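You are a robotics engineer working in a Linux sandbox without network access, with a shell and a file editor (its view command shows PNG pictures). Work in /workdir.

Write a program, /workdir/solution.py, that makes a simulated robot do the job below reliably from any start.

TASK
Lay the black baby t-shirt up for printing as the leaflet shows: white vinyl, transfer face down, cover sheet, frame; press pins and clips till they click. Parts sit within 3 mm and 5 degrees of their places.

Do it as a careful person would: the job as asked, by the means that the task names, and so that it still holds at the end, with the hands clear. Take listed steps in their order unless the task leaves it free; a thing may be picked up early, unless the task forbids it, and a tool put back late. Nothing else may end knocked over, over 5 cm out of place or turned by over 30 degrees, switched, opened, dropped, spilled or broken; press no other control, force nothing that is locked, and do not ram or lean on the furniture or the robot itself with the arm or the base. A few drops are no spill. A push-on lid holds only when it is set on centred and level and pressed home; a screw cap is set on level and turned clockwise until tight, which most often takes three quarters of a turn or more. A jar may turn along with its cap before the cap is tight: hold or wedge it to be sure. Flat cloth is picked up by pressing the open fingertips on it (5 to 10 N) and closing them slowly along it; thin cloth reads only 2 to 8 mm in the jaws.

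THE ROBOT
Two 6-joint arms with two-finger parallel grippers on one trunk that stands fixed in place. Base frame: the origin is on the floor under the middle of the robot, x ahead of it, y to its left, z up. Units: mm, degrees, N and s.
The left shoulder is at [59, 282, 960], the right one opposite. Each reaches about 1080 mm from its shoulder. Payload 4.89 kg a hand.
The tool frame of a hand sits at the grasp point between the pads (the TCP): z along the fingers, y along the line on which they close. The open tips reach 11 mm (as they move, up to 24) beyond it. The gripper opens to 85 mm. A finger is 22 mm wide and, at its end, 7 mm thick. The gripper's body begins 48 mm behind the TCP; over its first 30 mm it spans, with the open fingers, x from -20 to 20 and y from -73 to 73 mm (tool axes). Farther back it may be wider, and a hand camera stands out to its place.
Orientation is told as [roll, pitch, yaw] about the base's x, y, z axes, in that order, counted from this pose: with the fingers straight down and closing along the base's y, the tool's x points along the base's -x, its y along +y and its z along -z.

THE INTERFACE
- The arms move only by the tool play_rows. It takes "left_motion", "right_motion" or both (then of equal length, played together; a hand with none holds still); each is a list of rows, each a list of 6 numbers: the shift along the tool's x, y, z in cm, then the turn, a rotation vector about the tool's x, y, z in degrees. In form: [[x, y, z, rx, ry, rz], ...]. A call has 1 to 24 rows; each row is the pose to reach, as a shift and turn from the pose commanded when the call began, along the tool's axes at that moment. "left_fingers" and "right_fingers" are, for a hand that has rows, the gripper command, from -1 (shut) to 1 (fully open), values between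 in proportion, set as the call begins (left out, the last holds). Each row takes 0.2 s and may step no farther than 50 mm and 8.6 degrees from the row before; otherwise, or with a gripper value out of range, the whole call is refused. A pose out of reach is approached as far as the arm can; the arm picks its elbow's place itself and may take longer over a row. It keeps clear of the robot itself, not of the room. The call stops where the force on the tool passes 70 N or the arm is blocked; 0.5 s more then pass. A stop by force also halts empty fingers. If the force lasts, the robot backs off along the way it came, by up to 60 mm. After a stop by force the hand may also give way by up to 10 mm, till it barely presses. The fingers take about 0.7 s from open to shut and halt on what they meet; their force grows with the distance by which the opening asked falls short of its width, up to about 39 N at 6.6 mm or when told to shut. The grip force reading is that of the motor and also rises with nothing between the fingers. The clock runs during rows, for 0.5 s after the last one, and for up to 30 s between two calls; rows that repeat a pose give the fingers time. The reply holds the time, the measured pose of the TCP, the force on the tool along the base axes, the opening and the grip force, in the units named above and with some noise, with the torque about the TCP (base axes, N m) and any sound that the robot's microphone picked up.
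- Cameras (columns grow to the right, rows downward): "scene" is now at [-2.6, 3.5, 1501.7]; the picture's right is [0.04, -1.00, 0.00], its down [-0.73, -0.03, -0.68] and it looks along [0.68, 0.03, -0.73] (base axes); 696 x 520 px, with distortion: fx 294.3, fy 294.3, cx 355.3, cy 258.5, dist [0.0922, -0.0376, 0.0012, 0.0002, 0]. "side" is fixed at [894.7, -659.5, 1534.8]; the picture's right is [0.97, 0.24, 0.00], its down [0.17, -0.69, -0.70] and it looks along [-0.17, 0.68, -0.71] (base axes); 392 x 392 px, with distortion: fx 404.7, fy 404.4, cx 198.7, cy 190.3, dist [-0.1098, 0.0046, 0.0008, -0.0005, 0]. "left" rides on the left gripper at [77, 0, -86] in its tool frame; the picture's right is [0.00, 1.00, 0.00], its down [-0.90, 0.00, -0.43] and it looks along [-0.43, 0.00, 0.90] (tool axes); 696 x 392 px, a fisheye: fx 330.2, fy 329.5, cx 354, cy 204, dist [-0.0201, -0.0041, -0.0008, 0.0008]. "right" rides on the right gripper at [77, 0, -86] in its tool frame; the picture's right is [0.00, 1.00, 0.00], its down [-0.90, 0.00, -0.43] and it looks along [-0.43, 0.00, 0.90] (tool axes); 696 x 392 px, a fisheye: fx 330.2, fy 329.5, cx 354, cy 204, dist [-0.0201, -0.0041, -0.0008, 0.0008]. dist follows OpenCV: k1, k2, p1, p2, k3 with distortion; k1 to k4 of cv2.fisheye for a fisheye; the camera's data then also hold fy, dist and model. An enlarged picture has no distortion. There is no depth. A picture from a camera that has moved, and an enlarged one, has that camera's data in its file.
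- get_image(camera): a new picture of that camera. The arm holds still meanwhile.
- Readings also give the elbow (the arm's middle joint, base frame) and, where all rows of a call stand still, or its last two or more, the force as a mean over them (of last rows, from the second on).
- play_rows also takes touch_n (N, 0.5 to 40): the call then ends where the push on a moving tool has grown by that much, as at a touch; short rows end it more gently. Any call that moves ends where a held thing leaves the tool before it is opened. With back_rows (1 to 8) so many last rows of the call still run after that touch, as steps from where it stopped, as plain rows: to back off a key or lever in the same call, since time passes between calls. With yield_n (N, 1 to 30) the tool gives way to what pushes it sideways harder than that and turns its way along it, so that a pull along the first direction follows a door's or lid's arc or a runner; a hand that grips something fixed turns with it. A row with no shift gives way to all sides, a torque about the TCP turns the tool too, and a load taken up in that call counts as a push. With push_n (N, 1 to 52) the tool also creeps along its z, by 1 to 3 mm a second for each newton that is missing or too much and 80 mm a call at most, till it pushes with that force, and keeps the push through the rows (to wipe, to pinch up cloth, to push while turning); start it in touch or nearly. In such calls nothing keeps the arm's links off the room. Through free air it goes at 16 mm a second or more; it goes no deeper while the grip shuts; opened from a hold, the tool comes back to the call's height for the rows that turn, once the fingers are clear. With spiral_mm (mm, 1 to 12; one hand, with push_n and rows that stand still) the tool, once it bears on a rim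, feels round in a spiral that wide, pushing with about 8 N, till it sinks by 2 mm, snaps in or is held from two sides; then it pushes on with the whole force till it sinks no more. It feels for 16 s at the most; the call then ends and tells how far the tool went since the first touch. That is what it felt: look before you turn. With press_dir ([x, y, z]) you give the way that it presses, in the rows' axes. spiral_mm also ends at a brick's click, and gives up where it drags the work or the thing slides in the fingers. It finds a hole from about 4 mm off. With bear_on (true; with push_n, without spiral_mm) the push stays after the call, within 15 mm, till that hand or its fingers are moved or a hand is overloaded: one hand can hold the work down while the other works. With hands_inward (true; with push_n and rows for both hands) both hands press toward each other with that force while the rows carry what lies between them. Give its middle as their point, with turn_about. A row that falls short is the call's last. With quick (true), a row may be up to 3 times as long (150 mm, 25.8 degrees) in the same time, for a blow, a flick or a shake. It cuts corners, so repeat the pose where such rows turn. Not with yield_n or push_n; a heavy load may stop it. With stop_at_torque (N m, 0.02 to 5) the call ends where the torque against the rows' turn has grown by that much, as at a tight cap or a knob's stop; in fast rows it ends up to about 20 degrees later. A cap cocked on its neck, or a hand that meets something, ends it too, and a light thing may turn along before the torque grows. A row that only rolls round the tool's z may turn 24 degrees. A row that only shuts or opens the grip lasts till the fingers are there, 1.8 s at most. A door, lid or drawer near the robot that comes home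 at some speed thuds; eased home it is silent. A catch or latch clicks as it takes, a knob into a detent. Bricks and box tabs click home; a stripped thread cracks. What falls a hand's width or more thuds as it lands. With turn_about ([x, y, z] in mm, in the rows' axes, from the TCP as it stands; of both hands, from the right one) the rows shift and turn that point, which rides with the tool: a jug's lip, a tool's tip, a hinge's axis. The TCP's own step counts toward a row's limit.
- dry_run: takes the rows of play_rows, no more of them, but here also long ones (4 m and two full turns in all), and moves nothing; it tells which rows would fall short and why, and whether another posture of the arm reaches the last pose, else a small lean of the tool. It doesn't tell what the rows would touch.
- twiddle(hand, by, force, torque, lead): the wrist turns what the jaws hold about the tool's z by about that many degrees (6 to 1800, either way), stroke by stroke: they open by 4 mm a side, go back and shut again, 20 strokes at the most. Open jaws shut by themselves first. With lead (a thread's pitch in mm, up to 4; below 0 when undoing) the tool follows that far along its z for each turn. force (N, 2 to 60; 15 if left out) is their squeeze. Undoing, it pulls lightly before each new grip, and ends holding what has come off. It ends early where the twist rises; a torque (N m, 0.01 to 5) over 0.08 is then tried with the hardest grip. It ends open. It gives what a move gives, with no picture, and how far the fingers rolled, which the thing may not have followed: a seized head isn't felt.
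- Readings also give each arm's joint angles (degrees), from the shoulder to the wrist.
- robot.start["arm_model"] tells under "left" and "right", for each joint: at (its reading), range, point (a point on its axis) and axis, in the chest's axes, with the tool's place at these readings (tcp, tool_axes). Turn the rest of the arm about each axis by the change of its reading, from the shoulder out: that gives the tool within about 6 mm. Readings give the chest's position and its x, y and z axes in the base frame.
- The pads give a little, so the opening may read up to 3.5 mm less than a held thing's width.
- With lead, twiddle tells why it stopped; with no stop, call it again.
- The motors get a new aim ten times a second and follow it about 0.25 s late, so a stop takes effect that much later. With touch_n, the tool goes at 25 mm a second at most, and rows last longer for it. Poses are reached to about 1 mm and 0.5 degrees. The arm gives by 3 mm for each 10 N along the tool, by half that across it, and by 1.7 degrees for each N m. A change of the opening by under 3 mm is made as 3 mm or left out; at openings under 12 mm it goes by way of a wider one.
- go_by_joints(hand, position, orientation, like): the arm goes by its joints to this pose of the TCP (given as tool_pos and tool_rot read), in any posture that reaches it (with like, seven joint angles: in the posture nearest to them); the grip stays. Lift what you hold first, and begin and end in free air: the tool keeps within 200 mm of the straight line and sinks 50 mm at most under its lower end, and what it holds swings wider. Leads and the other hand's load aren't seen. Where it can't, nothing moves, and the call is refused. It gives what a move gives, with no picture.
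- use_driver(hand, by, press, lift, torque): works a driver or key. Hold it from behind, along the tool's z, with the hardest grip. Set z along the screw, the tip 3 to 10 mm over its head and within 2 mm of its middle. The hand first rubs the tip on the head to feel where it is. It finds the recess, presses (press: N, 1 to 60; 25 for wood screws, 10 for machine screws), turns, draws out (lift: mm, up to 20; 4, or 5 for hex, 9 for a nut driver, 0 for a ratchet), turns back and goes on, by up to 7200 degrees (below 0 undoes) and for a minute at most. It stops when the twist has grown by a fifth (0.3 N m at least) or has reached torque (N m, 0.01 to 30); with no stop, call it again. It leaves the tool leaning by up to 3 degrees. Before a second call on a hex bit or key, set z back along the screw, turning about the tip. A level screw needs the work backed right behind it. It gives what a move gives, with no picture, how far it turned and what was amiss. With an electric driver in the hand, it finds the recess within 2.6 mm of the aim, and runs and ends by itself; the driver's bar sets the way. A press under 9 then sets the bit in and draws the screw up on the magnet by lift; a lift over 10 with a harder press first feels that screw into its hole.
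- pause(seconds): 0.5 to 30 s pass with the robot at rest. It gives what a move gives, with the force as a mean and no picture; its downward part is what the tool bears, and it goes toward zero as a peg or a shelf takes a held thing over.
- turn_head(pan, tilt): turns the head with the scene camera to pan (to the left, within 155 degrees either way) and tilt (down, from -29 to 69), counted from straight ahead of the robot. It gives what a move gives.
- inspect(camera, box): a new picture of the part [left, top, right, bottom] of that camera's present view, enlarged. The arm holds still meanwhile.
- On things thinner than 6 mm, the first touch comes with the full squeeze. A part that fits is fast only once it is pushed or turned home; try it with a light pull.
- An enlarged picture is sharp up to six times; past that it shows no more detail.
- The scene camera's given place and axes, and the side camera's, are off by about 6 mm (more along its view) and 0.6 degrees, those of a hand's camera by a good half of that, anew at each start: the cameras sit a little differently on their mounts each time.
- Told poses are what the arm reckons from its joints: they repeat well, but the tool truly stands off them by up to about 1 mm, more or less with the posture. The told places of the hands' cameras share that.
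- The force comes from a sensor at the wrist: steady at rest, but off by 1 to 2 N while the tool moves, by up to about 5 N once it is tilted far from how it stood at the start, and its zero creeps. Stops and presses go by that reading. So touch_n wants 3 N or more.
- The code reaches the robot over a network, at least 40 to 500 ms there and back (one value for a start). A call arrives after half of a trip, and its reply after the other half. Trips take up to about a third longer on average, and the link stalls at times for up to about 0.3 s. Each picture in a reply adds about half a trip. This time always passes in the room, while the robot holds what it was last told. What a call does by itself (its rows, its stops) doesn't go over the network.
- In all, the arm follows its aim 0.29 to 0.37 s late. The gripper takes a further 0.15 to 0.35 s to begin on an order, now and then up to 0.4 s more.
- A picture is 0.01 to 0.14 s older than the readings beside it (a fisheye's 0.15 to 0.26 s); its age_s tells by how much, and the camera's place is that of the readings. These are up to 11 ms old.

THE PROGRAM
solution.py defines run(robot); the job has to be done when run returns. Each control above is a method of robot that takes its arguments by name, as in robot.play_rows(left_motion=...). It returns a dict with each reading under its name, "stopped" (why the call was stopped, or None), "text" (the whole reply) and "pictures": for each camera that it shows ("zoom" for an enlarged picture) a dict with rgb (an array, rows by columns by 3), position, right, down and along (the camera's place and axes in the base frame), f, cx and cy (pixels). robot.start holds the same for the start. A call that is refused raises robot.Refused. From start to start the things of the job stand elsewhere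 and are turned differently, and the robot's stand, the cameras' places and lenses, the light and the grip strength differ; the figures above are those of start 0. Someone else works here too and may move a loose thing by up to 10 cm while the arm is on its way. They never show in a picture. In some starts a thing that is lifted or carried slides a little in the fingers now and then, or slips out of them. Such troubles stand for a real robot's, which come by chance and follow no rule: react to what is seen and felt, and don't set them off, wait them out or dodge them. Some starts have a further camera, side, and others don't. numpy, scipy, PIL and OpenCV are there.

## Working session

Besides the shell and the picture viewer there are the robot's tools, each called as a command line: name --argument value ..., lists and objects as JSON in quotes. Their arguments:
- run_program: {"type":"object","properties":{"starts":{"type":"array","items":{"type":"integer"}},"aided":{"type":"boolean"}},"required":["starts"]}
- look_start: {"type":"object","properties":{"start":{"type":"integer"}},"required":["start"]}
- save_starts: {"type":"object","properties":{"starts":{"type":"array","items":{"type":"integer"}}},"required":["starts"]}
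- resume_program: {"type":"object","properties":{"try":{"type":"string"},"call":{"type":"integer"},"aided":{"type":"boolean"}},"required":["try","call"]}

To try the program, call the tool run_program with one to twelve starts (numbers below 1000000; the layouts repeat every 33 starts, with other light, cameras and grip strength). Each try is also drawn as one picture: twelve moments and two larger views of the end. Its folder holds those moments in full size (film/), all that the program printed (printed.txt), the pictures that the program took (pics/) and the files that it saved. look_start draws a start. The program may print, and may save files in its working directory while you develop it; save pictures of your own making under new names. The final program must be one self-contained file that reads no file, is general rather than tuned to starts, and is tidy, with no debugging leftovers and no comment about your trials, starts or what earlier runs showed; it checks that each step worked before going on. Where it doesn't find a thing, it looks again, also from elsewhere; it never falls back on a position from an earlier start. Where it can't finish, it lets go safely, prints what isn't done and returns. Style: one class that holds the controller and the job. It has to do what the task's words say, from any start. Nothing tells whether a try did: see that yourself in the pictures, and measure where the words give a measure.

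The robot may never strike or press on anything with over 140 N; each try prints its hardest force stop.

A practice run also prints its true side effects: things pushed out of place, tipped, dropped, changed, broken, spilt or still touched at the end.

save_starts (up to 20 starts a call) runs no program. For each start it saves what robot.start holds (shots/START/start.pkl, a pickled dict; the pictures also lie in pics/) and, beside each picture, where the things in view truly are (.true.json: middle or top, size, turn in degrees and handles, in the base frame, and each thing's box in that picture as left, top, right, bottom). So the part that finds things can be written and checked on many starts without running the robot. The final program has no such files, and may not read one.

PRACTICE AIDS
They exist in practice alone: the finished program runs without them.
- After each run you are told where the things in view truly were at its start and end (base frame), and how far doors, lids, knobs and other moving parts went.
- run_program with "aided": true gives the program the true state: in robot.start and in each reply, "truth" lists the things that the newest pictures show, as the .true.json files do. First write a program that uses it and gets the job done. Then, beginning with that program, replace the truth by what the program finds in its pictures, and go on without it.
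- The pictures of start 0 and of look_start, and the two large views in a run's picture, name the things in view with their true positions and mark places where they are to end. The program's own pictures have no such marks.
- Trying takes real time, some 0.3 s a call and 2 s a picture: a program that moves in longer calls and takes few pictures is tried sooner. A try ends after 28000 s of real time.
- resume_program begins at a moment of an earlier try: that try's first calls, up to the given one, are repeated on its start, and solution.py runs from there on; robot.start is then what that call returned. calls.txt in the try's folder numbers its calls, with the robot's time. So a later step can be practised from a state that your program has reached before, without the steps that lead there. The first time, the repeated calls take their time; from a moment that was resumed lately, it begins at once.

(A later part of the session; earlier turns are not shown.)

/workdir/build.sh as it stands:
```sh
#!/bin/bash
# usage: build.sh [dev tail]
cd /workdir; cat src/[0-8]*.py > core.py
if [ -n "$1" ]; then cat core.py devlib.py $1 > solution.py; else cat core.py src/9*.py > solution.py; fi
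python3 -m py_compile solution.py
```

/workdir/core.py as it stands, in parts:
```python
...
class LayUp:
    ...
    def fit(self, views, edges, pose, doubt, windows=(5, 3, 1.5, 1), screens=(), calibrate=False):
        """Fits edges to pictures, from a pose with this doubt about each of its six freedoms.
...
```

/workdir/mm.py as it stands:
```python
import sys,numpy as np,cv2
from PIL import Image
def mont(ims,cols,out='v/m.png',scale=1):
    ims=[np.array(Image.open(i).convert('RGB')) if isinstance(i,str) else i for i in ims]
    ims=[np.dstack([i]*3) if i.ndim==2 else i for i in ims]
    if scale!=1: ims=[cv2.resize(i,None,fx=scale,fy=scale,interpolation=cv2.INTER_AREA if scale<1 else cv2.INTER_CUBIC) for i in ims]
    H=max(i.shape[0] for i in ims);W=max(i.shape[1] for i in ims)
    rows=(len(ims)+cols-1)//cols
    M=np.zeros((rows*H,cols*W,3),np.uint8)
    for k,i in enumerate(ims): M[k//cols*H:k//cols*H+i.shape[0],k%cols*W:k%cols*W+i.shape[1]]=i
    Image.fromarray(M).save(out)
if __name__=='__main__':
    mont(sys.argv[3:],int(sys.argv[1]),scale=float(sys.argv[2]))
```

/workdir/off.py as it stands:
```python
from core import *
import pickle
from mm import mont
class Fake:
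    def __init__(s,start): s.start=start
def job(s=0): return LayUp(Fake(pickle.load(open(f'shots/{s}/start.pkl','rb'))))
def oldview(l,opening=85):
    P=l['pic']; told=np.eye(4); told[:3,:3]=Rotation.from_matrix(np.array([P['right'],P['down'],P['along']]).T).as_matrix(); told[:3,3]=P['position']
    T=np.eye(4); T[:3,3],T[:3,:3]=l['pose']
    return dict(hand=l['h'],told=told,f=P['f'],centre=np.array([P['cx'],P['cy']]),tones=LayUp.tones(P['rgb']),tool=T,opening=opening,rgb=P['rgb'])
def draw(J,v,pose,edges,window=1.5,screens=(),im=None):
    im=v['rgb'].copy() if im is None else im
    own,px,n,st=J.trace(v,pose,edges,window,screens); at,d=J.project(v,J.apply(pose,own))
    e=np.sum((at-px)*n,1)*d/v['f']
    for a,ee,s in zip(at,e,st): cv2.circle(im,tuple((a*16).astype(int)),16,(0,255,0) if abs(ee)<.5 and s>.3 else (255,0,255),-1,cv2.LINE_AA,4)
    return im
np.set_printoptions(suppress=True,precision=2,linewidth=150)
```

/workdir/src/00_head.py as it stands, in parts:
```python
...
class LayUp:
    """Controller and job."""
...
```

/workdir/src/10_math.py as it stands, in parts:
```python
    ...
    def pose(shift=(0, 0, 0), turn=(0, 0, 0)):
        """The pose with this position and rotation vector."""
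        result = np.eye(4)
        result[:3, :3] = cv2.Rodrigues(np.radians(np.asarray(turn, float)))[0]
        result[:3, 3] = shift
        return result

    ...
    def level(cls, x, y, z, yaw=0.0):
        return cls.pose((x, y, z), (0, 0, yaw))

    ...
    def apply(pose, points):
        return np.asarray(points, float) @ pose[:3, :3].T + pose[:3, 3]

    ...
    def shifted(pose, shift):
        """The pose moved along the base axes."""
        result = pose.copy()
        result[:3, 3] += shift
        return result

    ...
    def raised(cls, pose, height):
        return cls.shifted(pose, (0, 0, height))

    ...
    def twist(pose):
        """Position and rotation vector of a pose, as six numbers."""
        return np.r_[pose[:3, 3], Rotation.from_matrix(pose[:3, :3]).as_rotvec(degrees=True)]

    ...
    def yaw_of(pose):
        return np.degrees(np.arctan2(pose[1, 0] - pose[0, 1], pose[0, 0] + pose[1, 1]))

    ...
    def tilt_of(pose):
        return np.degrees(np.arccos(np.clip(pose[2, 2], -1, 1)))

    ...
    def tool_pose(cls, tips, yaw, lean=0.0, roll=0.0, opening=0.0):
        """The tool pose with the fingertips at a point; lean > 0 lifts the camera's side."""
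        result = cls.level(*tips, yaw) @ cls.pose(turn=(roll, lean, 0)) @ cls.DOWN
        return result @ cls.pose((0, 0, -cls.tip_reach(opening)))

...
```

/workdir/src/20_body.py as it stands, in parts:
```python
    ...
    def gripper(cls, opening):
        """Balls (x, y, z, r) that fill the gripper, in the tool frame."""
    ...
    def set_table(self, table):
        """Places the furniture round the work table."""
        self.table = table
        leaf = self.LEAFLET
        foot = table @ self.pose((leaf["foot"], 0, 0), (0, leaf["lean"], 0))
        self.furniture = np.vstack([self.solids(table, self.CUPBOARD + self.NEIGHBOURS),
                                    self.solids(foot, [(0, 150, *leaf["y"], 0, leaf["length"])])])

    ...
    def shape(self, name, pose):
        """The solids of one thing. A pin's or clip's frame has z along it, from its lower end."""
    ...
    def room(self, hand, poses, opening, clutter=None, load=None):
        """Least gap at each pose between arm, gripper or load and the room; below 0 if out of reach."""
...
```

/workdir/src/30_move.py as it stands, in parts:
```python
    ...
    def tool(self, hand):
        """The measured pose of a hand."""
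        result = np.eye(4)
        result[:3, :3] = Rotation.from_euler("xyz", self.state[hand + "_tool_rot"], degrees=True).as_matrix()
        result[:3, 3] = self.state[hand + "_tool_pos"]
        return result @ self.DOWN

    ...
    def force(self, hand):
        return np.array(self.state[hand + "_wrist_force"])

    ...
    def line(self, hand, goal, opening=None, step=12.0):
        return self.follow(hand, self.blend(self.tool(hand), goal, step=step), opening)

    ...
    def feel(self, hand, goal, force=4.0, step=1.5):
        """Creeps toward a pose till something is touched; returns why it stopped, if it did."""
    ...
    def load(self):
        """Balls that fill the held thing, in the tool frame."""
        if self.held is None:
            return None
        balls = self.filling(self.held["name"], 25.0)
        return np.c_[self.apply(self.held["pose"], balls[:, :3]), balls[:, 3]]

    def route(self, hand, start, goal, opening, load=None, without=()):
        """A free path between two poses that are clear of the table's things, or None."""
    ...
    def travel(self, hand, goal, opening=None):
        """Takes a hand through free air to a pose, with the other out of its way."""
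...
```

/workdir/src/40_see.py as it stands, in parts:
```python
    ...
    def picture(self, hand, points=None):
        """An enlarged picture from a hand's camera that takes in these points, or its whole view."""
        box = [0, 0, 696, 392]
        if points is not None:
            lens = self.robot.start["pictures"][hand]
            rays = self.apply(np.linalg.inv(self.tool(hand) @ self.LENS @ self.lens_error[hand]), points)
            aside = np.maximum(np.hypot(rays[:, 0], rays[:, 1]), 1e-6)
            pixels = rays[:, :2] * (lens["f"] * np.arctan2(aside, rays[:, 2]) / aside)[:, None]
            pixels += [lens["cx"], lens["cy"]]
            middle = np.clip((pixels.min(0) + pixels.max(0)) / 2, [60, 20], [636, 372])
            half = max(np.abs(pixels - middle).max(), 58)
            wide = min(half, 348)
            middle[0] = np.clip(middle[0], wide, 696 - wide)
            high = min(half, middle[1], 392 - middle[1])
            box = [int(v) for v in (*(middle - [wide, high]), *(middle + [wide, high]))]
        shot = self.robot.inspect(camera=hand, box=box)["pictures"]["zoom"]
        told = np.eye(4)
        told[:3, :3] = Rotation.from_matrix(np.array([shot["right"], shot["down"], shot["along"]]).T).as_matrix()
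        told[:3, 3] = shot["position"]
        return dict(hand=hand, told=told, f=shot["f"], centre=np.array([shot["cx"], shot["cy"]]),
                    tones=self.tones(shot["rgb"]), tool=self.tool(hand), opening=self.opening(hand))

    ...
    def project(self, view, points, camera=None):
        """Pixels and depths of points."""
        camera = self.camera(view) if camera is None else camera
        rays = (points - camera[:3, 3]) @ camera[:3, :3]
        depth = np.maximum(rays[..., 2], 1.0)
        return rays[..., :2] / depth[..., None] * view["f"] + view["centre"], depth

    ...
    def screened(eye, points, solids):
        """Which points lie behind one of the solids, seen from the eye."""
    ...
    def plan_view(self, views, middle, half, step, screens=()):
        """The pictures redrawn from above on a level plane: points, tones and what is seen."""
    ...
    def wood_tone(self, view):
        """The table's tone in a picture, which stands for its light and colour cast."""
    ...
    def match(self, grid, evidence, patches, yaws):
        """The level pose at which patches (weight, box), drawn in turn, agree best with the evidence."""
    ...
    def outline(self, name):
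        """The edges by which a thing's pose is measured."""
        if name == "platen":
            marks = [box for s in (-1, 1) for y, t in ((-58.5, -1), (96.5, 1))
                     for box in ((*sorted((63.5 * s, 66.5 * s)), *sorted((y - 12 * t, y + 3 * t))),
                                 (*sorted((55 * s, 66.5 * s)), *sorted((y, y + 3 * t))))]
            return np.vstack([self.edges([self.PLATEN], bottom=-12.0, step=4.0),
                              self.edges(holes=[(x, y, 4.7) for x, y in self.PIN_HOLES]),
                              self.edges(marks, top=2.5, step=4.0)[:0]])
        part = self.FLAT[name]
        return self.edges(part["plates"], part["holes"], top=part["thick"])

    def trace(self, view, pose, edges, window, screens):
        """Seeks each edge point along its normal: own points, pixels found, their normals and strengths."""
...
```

```bash
cd /workdir; cat > t2.py <<'E'
from off import *
from scipy.optimize import least_squares
J=job(); J.lens_error=pickle.load(open('le0.pkl','rb'))
L=pickle.load(open('runs/004_start0/log.pkl','rb'))
E=J.outline('platen')
for h in J.HANDS:
    V=[oldview(l) for l in L if l['h']==h and l['tag']=='platen']
    W=[oldview(l) for l in L if l['h']==h]
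    print(np.array([np.r_[v['told'][:3,3]-(v['tool']@J.LENS)[:3,3],v['tool'][:3,3],J.yaw_of(v['tool']@J.DOWN)] for v in W]))
    T,sh=J.fit(V,E,J.level(732,50,742,-90),[10,10,5,.3,.3,3],(3,2,1))
    tr=[]
    for v in V:
        T2,sh=J.fit([v],E,T,[3,3,3,1,1,1],(1.5,1)); t=J.trace(v,T2,E,1,()); at,d=J.project(v,J.apply(T2,t[0])); e=np.sum((at-t[1])*t[2],1)*d/v['f']; k=(abs(e)<.4)&(t[3]>.3)
        tr.append([x[k] for x in t]); 
    for mode in (0,1):
        def res(x):
            P=T@J.pose(x[:3],x[3:6]); out=[]
            for v,(own,px,n,st) in zip(V,tr):
                K=v['told'].copy()
                if mode: K[:3,3]=(v['tool']@J.LENS)[:3,3]
                at,d=J.project(v,J.apply(P,own),K@J.pose(x[6:9],x[9:12])); out.append(np.sum((at-px)*n,1)*d/v['f'])
            return np.concatenate(out)
        s=least_squares(res,np.zeros(12)); P=T@J.pose(s.x[:3],s.x[3:6]); print(h,mode,round(s.fun.std(),3),J.twist(P)[:3],J.yaw_of(P),J.tilt_of(P),s.x[6:12])
E
python3 t2.py
```

```text
[[ -0.5   -0.37   0.5  774.5   44.9  919.4    0.1 ]
 [ -0.53  -0.4    0.66 759.9   70.5  920.    60.2 ]
 [ -0.56   0.05   0.62 744.5  103.6  911.4   90.17]
 [ -0.53  -0.41   0.5  727.2   34.8  902.    29.78]
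 [ -0.48  -0.6    0.54 786.7    4.   911.9  -44.81]
 [ -0.7   -0.65   0.54 744.7   15.3  919.2  -90.  ]
 [ -0.28  -0.42   0.53 740.5   49.   902.9  -44.84]
 [ -0.34  -0.16   0.61 811.4   46.1  966.2   -5.45]
 [ -0.54  -0.53   0.6  778.2   -5.8  890.6   -0.02]
 [ -0.4   -0.41   0.34 778.5   96.   891.    -0.2 ]
 [ -0.4   -0.45   0.3  889.8   62.9  869.6    0.3 ]
 [ -0.71  -0.29   0.31 903.4   61.5  889.1   35.26]
 [ -0.4   -0.32   0.6  761.4  257.9  889.3   -0.2 ]
 [ -0.67  -0.29   0.56 728.7  250.7  910.7   70.12]
 [ -0.3   -0.37   0.6  904.7  287.6  892.8    0.1 ]
 [ -0.37  -0.43   0.3  961.1  270.7  957.5   39.72]
 [ -0.45  -0.28   0.5  629.6  265.1  899.5    0.2 ]]
left 0 0.235 [730.74  50.72 743.58] -90.5828270081786 0.2957288363967738 [ 4.36  0.87 -7.56  0.27 -0.47  0.53]
left 1 0.201 [731.35  51.12 743.31] -90.61610672372106 0.30882360067055503 [ 4.09  1.11 -7.76  0.26 -0.43  0.58]
[[   0.5    -0.5    -1.1   774.3    45.    920.5     0.  ]
 [   0.3    -0.12   -0.9   759.6    71.4   919.8    60.  ]
 [   0.41   -0.13   -0.66  744.8   103.3   912.1    89.9 ]
 [   0.68   -0.16   -0.63  727.6    35.3   901.4    30.1 ]
 [   0.36   -0.26   -0.76  786.9     3.    911.5   -45.  ]
 [   0.42   -0.05   -0.87  744.6    15.7   918.9   -90.1 ]
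 [   0.56   -0.11   -1.08  740.3    49.5   903.1   -44.83]
 [   0.23    0.18   -0.77  793.7    44.9   951.3   -15.2 ]
 [   0.48   -0.37   -1.01  777.9    -6.6   890.3    -0.25]
 [   0.38   -0.31   -1.01  776.     79.9   890.6    -0.05]
 [   0.65   -0.17   -0.53  818.3  -183.2   889.7     0.1 ]
 [   0.53   -0.02   -0.51  786.3  -197.8   892.1    79.93]
 [   0.5    -0.35   -0.6   895.7  -172.7   868.6     0.  ]
 [   0.34   -0.13   -0.74  927.5  -186.6   891.3    80.17]
 [   0.25   -0.12   -0.73  666.1  -187.4   889.4    -0.2 ]
 [   0.7     0.04   -0.58  633.4  -202.5   890.9    79.74]
 [   0.25    0.     -0.8   666.7   153.2   826.5     0.  ]
 [   0.29   -0.09   -1.11  624.2   148.6   835.7    90.37]
 [   0.45   -0.36   -1.09  610.    153.4   833.9     0.07]
 [   0.54   -0.02   -1.09  580.8   102.6   838.     -0.43]]
right 0 0.163 [732.46  50.1  741.37] -90.05995248175772 0.09131280797500808 [-1.22  0.44 -1.41 -0.14  0.31 -0.26]
right 1 0.185 [732.07  50.22 742.16] -90.00118225342854 0.08911571345551587 [-1.69  0.99 -1.17 -0.02  0.41 -0.28]
```

```bash
cd /workdir; python3 - <<'E'
from off import *
for s in range(20):
    J=job(s); o=[]
    for h in J.HANDS:
        P=J.state['pictures'][h]; K=np.eye(4); K[:3,:3]=np.array([P['right'],P['down'],P['along']]).T; K[:3,3]=P['position']
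        o.append(J.twist(np.linalg.inv(J.tool(h)@J.LENS)@K))
    print(s,*o,P['f'],P['cx'],P['cy'],P['rgb'].shape,P['model'],J.state['pictures']['scene']['rgb'].shape)
E
```

```text
0 [-0.41 -0.14 -0.88 -0.07  0.01  0.07] [-0.6   0.15  0.85 -0.01  0.07  0.02] 330.2 354.0 204.0 (392, 696, 3) fisheye (520, 696, 3)
1 [-0.26 -0.18 -0.68  0.05 -0.   -0.05] [-0.2  -0.21  0.9   0.03  0.   -0.09] 330.2 354.0 204.0 (392, 696, 3) fisheye (520, 696, 3)
2 [ 0.2   0.81  0.16 -0.07 -0.02  0.03] [ 0.1  -0.65  0.54 -0.02 -0.07 -0.01] 330.2 354.0 204.0 (392, 696, 3) fisheye (520, 696, 3)
3 [ 0.67  0.39 -0.59 -0.03 -0.02  0.07] [ 0.   -0.39  0.81  0.01 -0.11  0.07] 330.2 354.0 204.0 (392, 696, 3) fisheye (520, 696, 3)
4 [ 0.6  -0.01 -0.45  0.03 -0.01 -0.02] [-0.33 -0.24  0.62  0.04 -0.01 -0.05] 330.2 354.0 204.0 (392, 696, 3) fisheye (520, 696, 3)
5 [ 0.25 -0.24 -0.67  0.01  0.05 -0.03] [-0.23 -0.21  0.45  0.11 -0.    0.  ] 330.2 354.0 204.0 (392, 696, 3) fisheye (520, 696, 3)
6 [ 0.6  -0.19 -0.53  0.04  0.02  0.02] [ 0.1  -0.26  0.54  0.1   0.05  0.06] 330.2 354.0 204.0 (392, 696, 3) fisheye (520, 696, 3)
7 [0.27 1.06 0.21 0.02 0.11 0.12] [ 0.3  -0.47  0.99 -0.01  0.1   0.18] 330.2 354.0 204.0 (392, 696, 3) fisheye (520, 696, 3)
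8 [-0.15  1.   -0.12  0.19  0.11 -0.1 ] [ 0.2  -0.43  0.68  0.18  0.1  -0.07] 330.2 354.0 204.0 (392, 696, 3) fisheye (520, 696, 3)
9 [-0.17  0.65 -0.09  0.06  0.   -0.03] [ 0.4  -0.01  1.07  0.09 -0.04 -0.01] 330.2 354.0 204.0 (392, 696, 3) fisheye (520, 696, 3)
10 [-0.8   0.33 -0.1   0.02 -0.03 -0.11] [ 0.05  0.29  1.02 -0.03  0.02 -0.08] 330.2 354.0 204.0 (392, 696, 3) fisheye (520, 696, 3)
11 [ 0.1   1.2  -0.2   0.11 -0.   -0.01] [ 0.3  -0.25  0.99  0.09 -0.01 -0.02] 330.2 354.0 204.0 (392, 696, 3) fisheye (520, 696, 3)
12 [-0.58  0.37 -0.67  0.15 -0.03  0.05] [ 0.2  -0.07  0.85  0.12 -0.07  0.04] 330.2 354.0 204.0 (392, 696, 3) fisheye (520, 696, 3)
13 [ 0.4   0.85 -0.15  0.04 -0.06 -0.  ] [ 0.3  -0.48  0.77  0.02 -0.06 -0.01] 330.2 354.0 204.0 (392, 696, 3) fisheye (520, 696, 3)
14 [ 0.2   0.81  0.16 -0.05  0.04  0.05] [ 0.19 -0.36  0.75  0.03  0.04  0.06] 330.2 354.0 204.0 (392, 696, 3) fisheye (520, 696, 3)
15 [-0.1   0.67 -0.01 -0.09 -0.09  0.  ] [-0.03 -0.7   0.77 -0.08 -0.05 -0.01] 330.2 354.0 204.0 (392, 696, 3) fisheye (520, 696, 3)
16 [ 0.85  0.09 -0.77 -0.02  0.04 -0.1 ] [-0.3  -0.39  0.81 -0.02  0.02 -0.15] 330.2 354.0 204.0 (392, 696, 3) fisheye (520, 696, 3)
17 [ 0.57  0.55 -0.33 -0.02  0.01 -0.05] [-0.2  -0.8   0.51 -0.09  0.01 -0.02] 330.2 354.0 204.0 (392, 696, 3) fisheye (520, 696, 3)
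18 [ 0.38  0.76  0.03 -0.02 -0.05 -0.05] [-0.07 -0.    0.59  0.05 -0.03 -0.08] 330.2 354.0 204.0 (392, 696, 3) fisheye (520, 696, 3)
19 [ 0.63  0.86 -0.29  0.04  0.07 -0.07] [ 0.2  -0.7   0.77  0.01  0.09 -0.02] 330.2 354.0 204.0 (392, 696, 3) fisheye (520, 696, 3)
```

```bash
cd /workdir; python3 - <<'E'
import re
s=open('src/40_see.py').read()
s=s.replace('''        told[:3, 3] = shot["position"]
''','''        told[:3, 3] = self.tool(hand)[:3, 3]
        told[:3, 3] += told[:3, :3] @ self.LENS[:3, :3].T @ self.LENS[:3, 3]
''')
s=s.replace('''            marks = [box for s in (-1, 1) for y, t in ((-58.5, -1), (96.5, 1))
                     for box in ((*sorted((63.5 * s, 66.5 * s)), *sorted((y - 12 * t, y + 3 * t))),
                                 (*sorted((55 * s, 66.5 * s)), *sorted((y, y + 3 * t))))]
''','').replace('''self.PIN_HOLES]),
                              self.edges(marks, top=2.5, step=4.0)[:0]])''','self.PIN_HOLES])])')
open('src/40_see.py','w').write(s)
E
cat > src/50_find.py <<'E'
    # ------------------------------------------------------------------ finding the workplace

    def viewpoints(self, hand, points, distances, asides=((-14, 0), (2, 0)), leans=(-25, -10, 5, 20), rolls=(0,)):
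        """Free tool poses whose camera faces the points, and the share of the points that each sees."""
        target = points.mean(0)
        heading = np.degrees(np.arctan2(target[1] - 420 * self.SIDE[hand], target[0] - 60))
        poses = []
        for yaw, lean, roll, distance, (down, right) in itertools.product(
                range(-90, 91, 30), leans, rolls, distances, asides):
            pose = self.tool_pose((0, 0, 0), heading + yaw, lean, roll)
            camera = pose @ self.LENS
            ray = camera[:3, :3] @ np.r_[np.tan(np.radians([right, down])), 1]
            poses.append(self.shifted(pose, target - distance * ray / np.linalg.norm(ray) - camera[:3, 3]))
        poses = np.array(poses)
        poses = poses[poses[:, 2, 3] > self.table[2, 3] + 115]
        poses = poses[self.room(hand, poses, 85.0) > 12]
        balls = self.gripper(85.0)
        balls = balls[(balls[:, 0] < 50) & (balls[:, 3] > 3)]
        centres = self.apply(np.linalg.inv(self.LENS), balls[:, :3])
        screens = np.vstack([self.furniture, self.shape("platen", self.things["platen"])[:1]])
        shares = []
        for camera in poses @ self.LENS:
            rays = self.apply(np.linalg.inv(camera), points)
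            rays /= np.linalg.norm(rays, axis=1, keepdims=True)
            covered = np.sum(centres ** 2, 1) - (rays @ centres.T) ** 2 < (balls[:, 3] + 3) ** 2
            inside = (rays[:, 2] > 0.66) & (rays[:, 1] > -0.62)
            shares.append(np.mean(inside & ~covered.any(1) & ~self.screened(camera[:3, 3], points, screens)))
        return poses, np.array(shares)

    def look(self, points, hands=HANDS, distance=260.0, unlike=()):
        """A picture of the points from as straight above as a hand gets, and not from near earlier ones."""
        options = []
        for hand in hands:
            poses, shares = self.viewpoints(hand, points, (distance, distance * 1.25))
            for pose, share in zip(poses, shares):
                eye = (pose @ self.LENS)[:3, 3]
                sight = eye - points.mean(0)
                slant = np.degrees(np.arctan2(np.hypot(*sight[:2]), sight[2]))
                way = self.twist(np.linalg.inv(self.tool(hand)) @ pose)
                cost = 150 * (1 - share) + slant + 0.1 * np.linalg.norm(sight)
                cost += 0.02 * np.linalg.norm(way[:3]) + 0.04 * np.linalg.norm(way[3:])
                cost += sum(max(0.0, 130 - np.linalg.norm(eye - view["told"][:3, 3])) for view in unlike)
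                options.append((cost, hand, pose))
        for _, hand, pose in sorted(options, key=lambda option: option[0])[:12]:
            if self.route(hand, self.tool(hand), pose, 85.0) is not None:
                self.travel(hand, pose, 85.0)
                return self.picture(hand, points)
        raise RuntimeError("found no place to look from")

    def patch(self, pose, box, count=5):
        """A grid of points over a box (x0, x1, y0, y1) in a pose's frame."""
        xs, ys = np.meshgrid(np.linspace(*box[:2], count), np.linspace(*box[2:], count))
        return self.apply(pose, np.c_[xs.ravel(), ys.ravel(), np.zeros(count ** 2)])

    @staticmethod
    def grown(box, by):
        return (box[0] - by, box[1] + by, box[2] - by, box[3] + by)

    def spot_workplace(self, view):
        """The rough poses of the platen and the table in a wide picture, or None."""
        top = self.TABLE_HEIGHT + self.PLATEN_HEIGHT
        view["wood"] = np.zeros(3)
        grid, tones, seen = self.plan_view([view], (800, 0, top), (400, 600), 4.0)
        red, blue, bright = tones.transpose(2, 0, 1)
        wooden = seen & (red > 0.1) & (red < 0.45) & (blue < -0.2)
        grey = seen & (np.abs(red - 0.05) < 0.15) & (np.abs(blue) < 0.17) & (bright < np.median(bright[wooden]))
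        score, platen = self.match(grid, 1.0 * grey - wooden, [(-1, self.grown(self.PLATEN, 28)), (1, self.PLATEN)],
                                   range(-135, -44, 3))
        if score < 0.65:
            return None
        own = self.apply(np.linalg.inv(platen), grid) - (0, 18, 0)
        around = wooden & (np.abs(own[..., :2]).max(2) < 190)
        view["wood"] = self.wood[view["hand"]] = np.median(tones[around], axis=0)
        platen = self.fit([view], self.outline("platen")[:-40], platen, [8, 8, 1, 0.1, 0.1, 4], (10, 7, 5))[0]
        return platen, self.spot_table([view], platen[:3, 3] * [1, 1, 0] + (80, 0, self.TABLE_HEIGHT))

    def spot_table(self, views, near):
        """The table's pose, from its front edge and the near ends of its two sides."""
        grid, tones, seen = self.plan_view(views, near, (450, 500), 3.0)
        wooden = (np.abs(tones[..., 0]) < 0.1) & (np.abs(tones[..., 1]) < 0.1)
        x, y = self.TABLE_HALF
        patches = [(-1, (-x - 18, -x + 190, -y - 18, y + 18)), (1, (-x, -x + 190, -y, y)),
                   (0, (-x + 18, -x + 200, -y + 18, y - 18))]
        return self.match(grid, seen * (2.0 * wooden - 1), patches, np.arange(-8, 8.1, 1))

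    def find_workplace(self):
        """Looks over the room from well above the furniture till the platen and its table are seen."""
        for hand in self.HANDS:
            self.line(hand, self.raised(self.tool(hand), max(0.0, 1050 - self.tool(hand)[2, 3])), 85.0)
        for hand, x, y in (("right", 620, -60), ("left", 620, 60), ("right", 560, -220), ("left", 560, 200)):
            self.travel(hand, self.tool_pose((x, y, 1010), 0, 8))
            found = self.spot_workplace(self.picture(hand))
            if found is not None and found[1][0] > 0.5:
                self.things["platen"] = found[0]
                self.set_table(found[1][1])
                return
        raise RuntimeError("the platen and its table were not found")

    def calibration_poses(self, hand, count=7):
        """Views of the platen that between them tell the most about the camera's mount."""
        corners = self.patch(self.things["platen"], self.grown(self.PLATEN, 6), 3)
        poses, shares = self.viewpoints(hand, corners, (215, 300), ((-14, 0), (-8, 18), (-8, -18)),
                                        (-28, -8, 12, 28), (-18, 0, 18))
        poses = poses[shares >= min(0.99, np.sort(shares)[-3 * count])]
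        slopes = []
        for camera in poses @ self.LENS:
            rays = self.apply(np.linalg.inv(camera), corners)
            rows = []
            for ray, corner in zip(rays, corners - corners.mean(0)):
                for aside in np.linalg.svd(ray[None])[2][1:]:
                    outer = camera[:3, :3] @ aside
                    rows.append(np.r_[outer, np.cross(corner, outer)[2] / 57.3, aside, np.cross(ray, aside) / 57.3])
            slopes.append(np.array(rows).T @ np.array(rows))
        known = np.diag(np.array([20, 20, 20, 5, 4, 4, 5, 0.4, 0.4, 0.4]) ** -2.0)
        chosen = []
        for _ in range(count):
            gains = np.linalg.slogdet(known + np.array(slopes))[1]
            gains[chosen] = -np.inf
            chosen.append(int(gains.argmax()))
            known = known + slopes[chosen[-1]]
        return sorted(poses[chosen], key=lambda pose: self.yaw_of(pose @ self.DOWN))

    def calibrate(self, hand):
        """Measures the platen as this arm reckons it, together with the error of its camera's mount."""
        rough = self.things["platen"]
        edges = self.outline("platen")
        views = []
        for pose in self.calibration_poses(hand):
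            if self.route(hand, self.tool(hand), pose, 85.0) is not None:
                self.travel(hand, pose, 85.0)
                views.append(self.picture(hand, self.patch(rough, self.grown(self.PLATEN, 18))))
        self.wood[hand] = np.median([self.wood_tone(view) for view in views], axis=0)
        rough = self.level(*rough[:3, 3], self.yaw_of(rough))
        platen, _ = self.fit(views, edges[:-40], rough, [15, 15, 4, 0.05, 0.05, 4], (14, 10, 7, 4), calibrate=True)
        fits = [self.fit(views, edges, self.level(*turned[:3, 3], self.yaw_of(turned)), [5, 5, 4, 0.05, 0.05, 2], (2,))
                for turned in (platen, platen @ self.level(0, self.PLATEN[2] + self.PLATEN[3], 0, 180))]
        platen = max(fits, key=lambda fit: fit[1])[0]
        platen, share = self.fit(views, edges, platen, [5, 5, 4, 0.05, 0.05, 2], (3, 2, 1.2, 1.2), calibrate=True)
        if share < 0.6 or len(views) < 4:
            return False
        self.platen[hand] = self.things["platen"] = self.level(*platen[:3, 3], self.yaw_of(platen))
        return True

    def survey(self, unlike=()):
        """Pictures of the whole table top."""
        regions = [("left", (-300, -20, 20, 349)), ("left", (-20, 260, 60, 349)), ("left", (-300, -120, -150, 150)),
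                   ("right", (-60, 166, -150, 150)), ("right", (-60, 166, -349, -60)), ("right", (-300, -20, -349, -20))]
        return [self.look(self.patch(self.table, box), (hand,), 310.0, unlike) for hand, box in regions]

E
cat > devlib.py <<'E'

import pickle, time, traceback
np.set_printoptions(suppress=True, precision=2, linewidth=170)
class Dev(LayUp):
    def __init__(self, robot):
        super().__init__(robot); self.log=[]; self.truth={}; self.ncall=0; self.t0=time.time()
        self.keep(robot.start)
    def keep(self, r):
        if r.get('truth'): self.truth=r['truth']
    def say(self,*a): print(f"[{self.ncall} t={self.state['time']:.0f}]",*a)
    def note(self, r):
        self.ncall+=1; self.keep(r)
        known=('time','left_','right_','chest','head pan','left joints','right joints')
        extra=[l for l in r['text'].split('\n') if not l.startswith(known)]
        super().note(r)
        if extra: self.say('   >>',' | '.join(extra)[:300])
        return r
    def picture(self, hand, points=None):
        box={}
        tones=LayUp.tones
        def grab(rgb): box['rgb']=rgb; return tones(rgb)
        self.tones=grab
        v=super().picture(hand, points); self.ncall+=1
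        v['n']=self.ncall
        self.log.append({**{k:x for k,x in v.items() if k!='tones'},'tag':[f.name for f in traceback.extract_stack()][-5:-1],'things':dict(self.things),'held':dict(self.held) if self.held else None})
        return v
    def dump(self):
        pickle.dump(dict(views=self.log,lens_error=self.lens_error,platen=self.platen,table=self.table,wood=self.wood,things=self.things,laid=self.laid),open('log.pkl','wb'))
    def show(self,T): return np.r_[T[:3,3],self.yaw_of(T),self.tilt_of(T)]
E
cat > d1.py <<'E'
def run(robot):
    J=Dev(robot)
    try:
        J.find_workplace(); J.say('platen',J.show(J.things['platen']),'table',J.show(J.table))
        for h in ('right','left'):
            ok=J.calibrate(h); J.say(h,ok,J.show(J.things['platen']),J.twist(J.lens_error[h]))
            P=J.platen[h]; X=J.apply(P,(-20*J.SIDE[h],-30,0))
            J.travel(h,J.tool_pose(X+[0,0,70],0),0.); J.line(h,J.tool_pose(X+[0,0,6],0)); f0=J.force(h)
            J.picture(h,J.apply(J.tool(h),[[0,30,24],[0,-30,24],[11,0,-20]]))
            J.feel(h,J.tool_pose(X+[0,0,-6],0),4,1.)
            J.say('touch',(J.tool(h)[:3,3]-X)-[0,0,24.2],J.force(h)-f0)
            J.line(h,J.tool_pose(X+[0,0,100],0))
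        J.survey()
    finally:
        J.dump(); print('cpu',time.process_time(),'wall',time.time()-J.t0)
E
./build.sh d1.py; cat > t3.py <<'E'
from off import *
import time
J=job(); L=pickle.load(open('runs/005_start0/log.pkl','rb'))
v=oldview(L[8]); t=time.time(); p,(sc,T)=J.spot_workplace(v); print(J.twist(p),sc,J.twist(T),v['wood'],time.time()-t)
J.things['platen']=p; J.set_table(T)
for h in J.HANDS:
    t=time.time(); P=J.calibration_poses(h); print(time.time()-t); a=J.tool(h)
    for q in P: t=time.time(); r=J.route(h,a,q,85.); print(q[:3,3],J.twist(q@J.DOWN)[3:],None if r is None else len(r),time.time()-t); a=q
E
python3 t3.py
```

```text
[733.23  51.1  737.72  -0.05   0.03 -90.45] 0.632964 [843.23  45.1  720.     0.     0.     0.  ] [ 0.24 -0.32  4.87] 0.3698086738586426
0.3099484443664551
[666.84 194.66 862.13] [ -17.65  -35.69 -114.22] 38 0.012403011322021484
[698.09 -48.57 913.26] [  28.76   17.25 -115.35] 21 0.010473251342773438
[827.63 124.36 916.67] [ -17.65  -35.69 -114.22] 19 0.008585929870605469
[649.46  80.43 916.67] [ 18.46 -27.7    1.85] 31 0.009035348892211914
[735.98 210.44 870.32] [-25.32  22.25  30.99] 25 0.010790824890136719
[869.8   77.95 906.42] [-15.11  25.2   60.62] 16 0.009850502014160156
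[732.75 -53.37 916.67] [ -1.09 -34.91  60.08] 16 0.008632659912109375
0.2723710536956787
[584.77  42.85 862.13] [  2.94 -34.48 -54.11] 28 0.010797739028930664
[825.16  -1.59 924.86] [ 30.15  16.99 -54.11] 22 0.010290384292602539
[646.23  65.12 916.67] [-23.98 -23.48 -25.  ] 25 0.008963584899902344
[812.73  18.31 846.62] [17.54 12.66  4.22] 21 0.009946346282958984
[ 682.77 -100.98  862.13] [ 19.94 -35.38 120.11] 44 0.012823820114135742
[729.38 138.99 924.86] [-40.47  -3.45 120.11] 22 0.010450601577758789
[728.97 -79.56 898.09] [ 30.25 -15.99 121.33] 19 0.008611440658569336
```

```bash
cd /workdir && ls && cat build.sh && wc -l src/*.py && cat src/00_head.py src/10_math.py
```

```text
__pycache__
base0.py
build.sh
cal0.py
cal1.py
col.py
core.py
d0.pkl
d1.py
devlib.py
geo.py
le0.pkl
mm.py
mont.py
off.py
pics
runs
shots
solution.py
src
start0
t1.py
t2.py
t3.py
truths.py
v
#!/bin/bash
# usage: build.sh [dev tail]
cd /workdir; cat src/[0-8]*.py > core.py
if [ -n "$1" ]; then cat core.py devlib.py $1 > solution.py; else cat core.py src/9*.py > solution.py; fi
python3 -m py_compile solution.py
   77 src/00_head.py
   76 src/10_math.py
  167 src/20_body.py
  140 src/30_move.py
  227 src/40_see.py
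  149 src/50_find.py
  836 total
"""Lay a baby t-shirt up on its printing platen, step by step as the leaflet shows.

Lengths are in mm and angles in degrees; a pose is a 4 x 4 matrix. The platen's own frame lies on
its top face midway between the two pin holes, with y toward the collar end. Each flat part's frame
lies on its underside, so that it coincides with the platen's in plan once the part is laid.
"""
import itertools

import cv2
import numpy as np
from scipy.spatial.transform import Rotation


class LayUp:
    """Controller and job."""

    # ---- The robot.
    HANDS = ("left", "right")
    SIDE = {"left": 1, "right": -1}
    DOWN = np.diag([-1.0, 1.0, -1.0, 1.0])
    LENS = np.array([[0, -0.9026, -0.4305, 77], [1, 0, 0, 0], [0, -0.4305, 0.9026, -86], [0, 0, 0, 1]])
    UPPER_ARM, FOREARM, WRIST_ASIDE, WRIST_AHEAD, WRIST_TO_TCP = 425.0, 392.0, 134.0, 100.0, 242.0
    STRETCH_LIMIT, ROLL_LIMIT = 811.0, 168.0

    # ---- The workplace: boxes (x0, x1, y0, y1, z0, z1) about the middle of the work table's top.
    TABLE_HEIGHT = 720.0
    TABLE_HALF = (300.0, 349.0)
    CUPBOARD = [(-305, 320, 347, 1100, 147, 182), (-295, 320, 358, 1100, -720, 150)]
    NEIGHBOURS = [(5, 135, 385, 500, 180, 214), (165, 260, 405, 535, 180, 410),
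                  (-85, 320, -1100, -349, -30, 22), (-20, 230, -620, -408, 20, 140),
                  (305, 400, -1100, 1100, -720, 900)]
    LEAFLET = dict(foot=166.0, y=(-322.0, 102.0), lean=20.0, length=310.0)

    # ---- The platen and the parts.
    PLATEN_HEIGHT = 22.0
    PLATEN = (-102, 102, -70, 106)
    PIN_HOLES = ((-73.0, 0.0), (73.0, 0.0))
    POSTS = ((-92.0, -43.0), (92.0, -43.0), (-92.0, 43.0), (92.0, 43.0))
    POST_TOP, PIN_TOP = 36.0, 36.0
    PIN_LENGTH, PIN_STUB = 47.0, 11.0
    CLIP_RADIUS, CLIP_HEIGHT = 8.0, 18.0
    # plates: (x0, x1, y0, y1); tabs: (x, y, turn, width, gauge, top); seat: height over the platen.
    FLAT = {
        "pad": dict(plates=[(-62, 62, -57, 95), (25, 51, 95, 106)], thick=5.0, body=5.0, holes=[],
                    tabs=[(38, 104.5, 0, 26, 3.0, 24)], seat=0.0),
        "shirt": dict(plates=[(-62, 62, -57, 95), (-84, 84, -15, 15), (-18, 18, 95, 114)], thick=2.5,
                      body=12.0, holes=[(-73, 0, 4.7), (73, 0, 4.7)],
                      tabs=[(0, 112.75, 0, 36, 2.5, 30)], seat=5.0),
        "vinyl": dict(plates=[(-83, 83, -48, 48), (-59, -31, -68, -48)], thick=0.8, body=1.0,
                      holes=[(-73, 0, 4.7), (73, 0, 4.7)], tabs=[(-45, -67.4, 0, 28, 1.2, 19)], seat=17.0),
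        "transfer": dict(plates=[(-83, 83, -48, 48), (-14, 14, -68, -48)], thick=0.8, body=1.0,
                         holes=[(-73, 0, 4.7), (73, 0, 4.7)], tabs=[(0, -67.4, 0, 28, 1.2, 19)], seat=18.0),
        "cover": dict(plates=[(-83, 83, -48, 48), (31, 59, -68, -48)], thick=0.8, body=1.0,
                      holes=[(-73, 0, 4.7), (73, 0, 4.7)], tabs=[(45, -67.4, 0, 28, 1.2, 19)], seat=19.0),
        "frame": dict(plates=[(-101, -80, -52, 52), (80, 101, -52, 52), (-80, 80, -52, -36), (-80, 80, 36, 52)],
                      thick=3.0, body=3.0, holes=[(x, y, 3.6) for x, y in POSTS],
                      tabs=[(-99.75, 0, 90, 30, 2.5, 24), (99.75, 0, 90, 30, 2.5, 24)], seat=21.5),
    }
    BLOCK = (-40, 40, -18, 18, 0, 14)
    # Colours as log(red / green), log(blue / green) and log brightness, less those of the table.
    COLOURS = {"table": (0.0, 0.0, 0.0), "shade": (0.02, 0.0, -0.5), "red": (0.72, -0.04, -0.45),
               "shirt": (-0.17, 0.33, -1.25), "platen": (-0.18, 0.35, -0.5), "vinyl": (-0.33, 0.42, 0.15),
               "transfer": (-0.16, 0.29, 0.42), "cover": (0.23, -0.2, -0.48), "frame": (-0.68, 0.8, -0.6)}

    def __init__(self, robot):
        self.robot = robot
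        self.state = dict(robot.start)
        self.lens_error = {hand: np.eye(4) for hand in self.HANDS}
        self.wood = {}
        self.platen = {}
        self.table = None
        self.furniture = None
        self.things = {}
        self.laid = []
        self.held = None
        self.heard = ""

    # ------------------------------------------------------------------ poses

    @staticmethod
    def pose(shift=(0, 0, 0), turn=(0, 0, 0)):
        """The pose with this position and rotation vector."""
        result = np.eye(4)
        result[:3, :3] = cv2.Rodrigues(np.radians(np.asarray(turn, float)))[0]
        result[:3, 3] = shift
        return result

    @classmethod
    def level(cls, x, y, z, yaw=0.0):
        return cls.pose((x, y, z), (0, 0, yaw))

    @staticmethod
    def apply(pose, points):
        return np.asarray(points, float) @ pose[:3, :3].T + pose[:3, 3]

    @staticmethod
    def shifted(pose, shift):
        """The pose moved along the base axes."""
        result = pose.copy()
        result[:3, 3] += shift
        return result

    @classmethod
    def raised(cls, pose, height):
        return cls.shifted(pose, (0, 0, height))

    @staticmethod
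    def twist(pose):
        """Position and rotation vector of a pose, as six numbers."""
        return np.r_[pose[:3, 3], Rotation.from_matrix(pose[:3, :3]).as_rotvec(degrees=True)]

    @staticmethod
    def yaw_of(pose):
        return np.degrees(np.arctan2(pose[1, 0] - pose[0, 1], pose[0, 0] + pose[1, 1]))

    @staticmethod
    def tilt_of(pose):
        return np.degrees(np.arccos(np.clip(pose[2, 2], -1, 1)))

    @classmethod
    def tool_pose(cls, tips, yaw, lean=0.0, roll=0.0, opening=0.0):
        """The tool pose with the fingertips at a point; lean > 0 lifts the camera's side."""
        result = cls.level(*tips, yaw) @ cls.pose(turn=(roll, lean, 0)) @ cls.DOWN
        return result @ cls.pose((0, 0, -cls.tip_reach(opening)))

    @staticmethod
    def tip_reach(opening):
        """How far the fingertips stand beyond the TCP."""
        return np.sqrt(57.5 ** 2 - (opening / 2 - 5.7) ** 2) - 33.0

    @classmethod
    def blend(cls, start, end, long_way=False, step=12.0):
        """Poses from start (left out) to end; the yaw and the lean within it change evenly."""
        parts = []
        for pose in (start, end):
            upright = pose @ cls.DOWN
            yaw = cls.yaw_of(upright)
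            parts.append((yaw, cls.twist(cls.level(0, 0, 0, -yaw) @ upright)[3:]))
        (yaw, lean), (end_yaw, end_lean) = parts
        turn = (end_yaw - yaw + 180) % 360 - 180
        if long_way:
            turn -= 360 * np.sign(turn)
        shift = end[:3, 3] - start[:3, 3]
        angle = abs(turn) + np.linalg.norm(end_lean - lean)
        count = int(max(1, np.ceil(np.linalg.norm(shift) / step), np.ceil(angle * 3 / step)))
        share = np.arange(1, count + 1)[:, None] / count
        turns = (Rotation.from_rotvec((yaw + turn * share) * [0, 0, 1], degrees=True)
                 * Rotation.from_rotvec(lean + (end_lean - lean) * share, degrees=True))
        poses = np.tile(np.eye(4), (count, 1, 1))
        poses[:, :3, :3] = turns.as_matrix() @ cls.DOWN[:3, :3]
        poses[:, :3, 3] = start[:3, 3] + shift * share
        return poses
```

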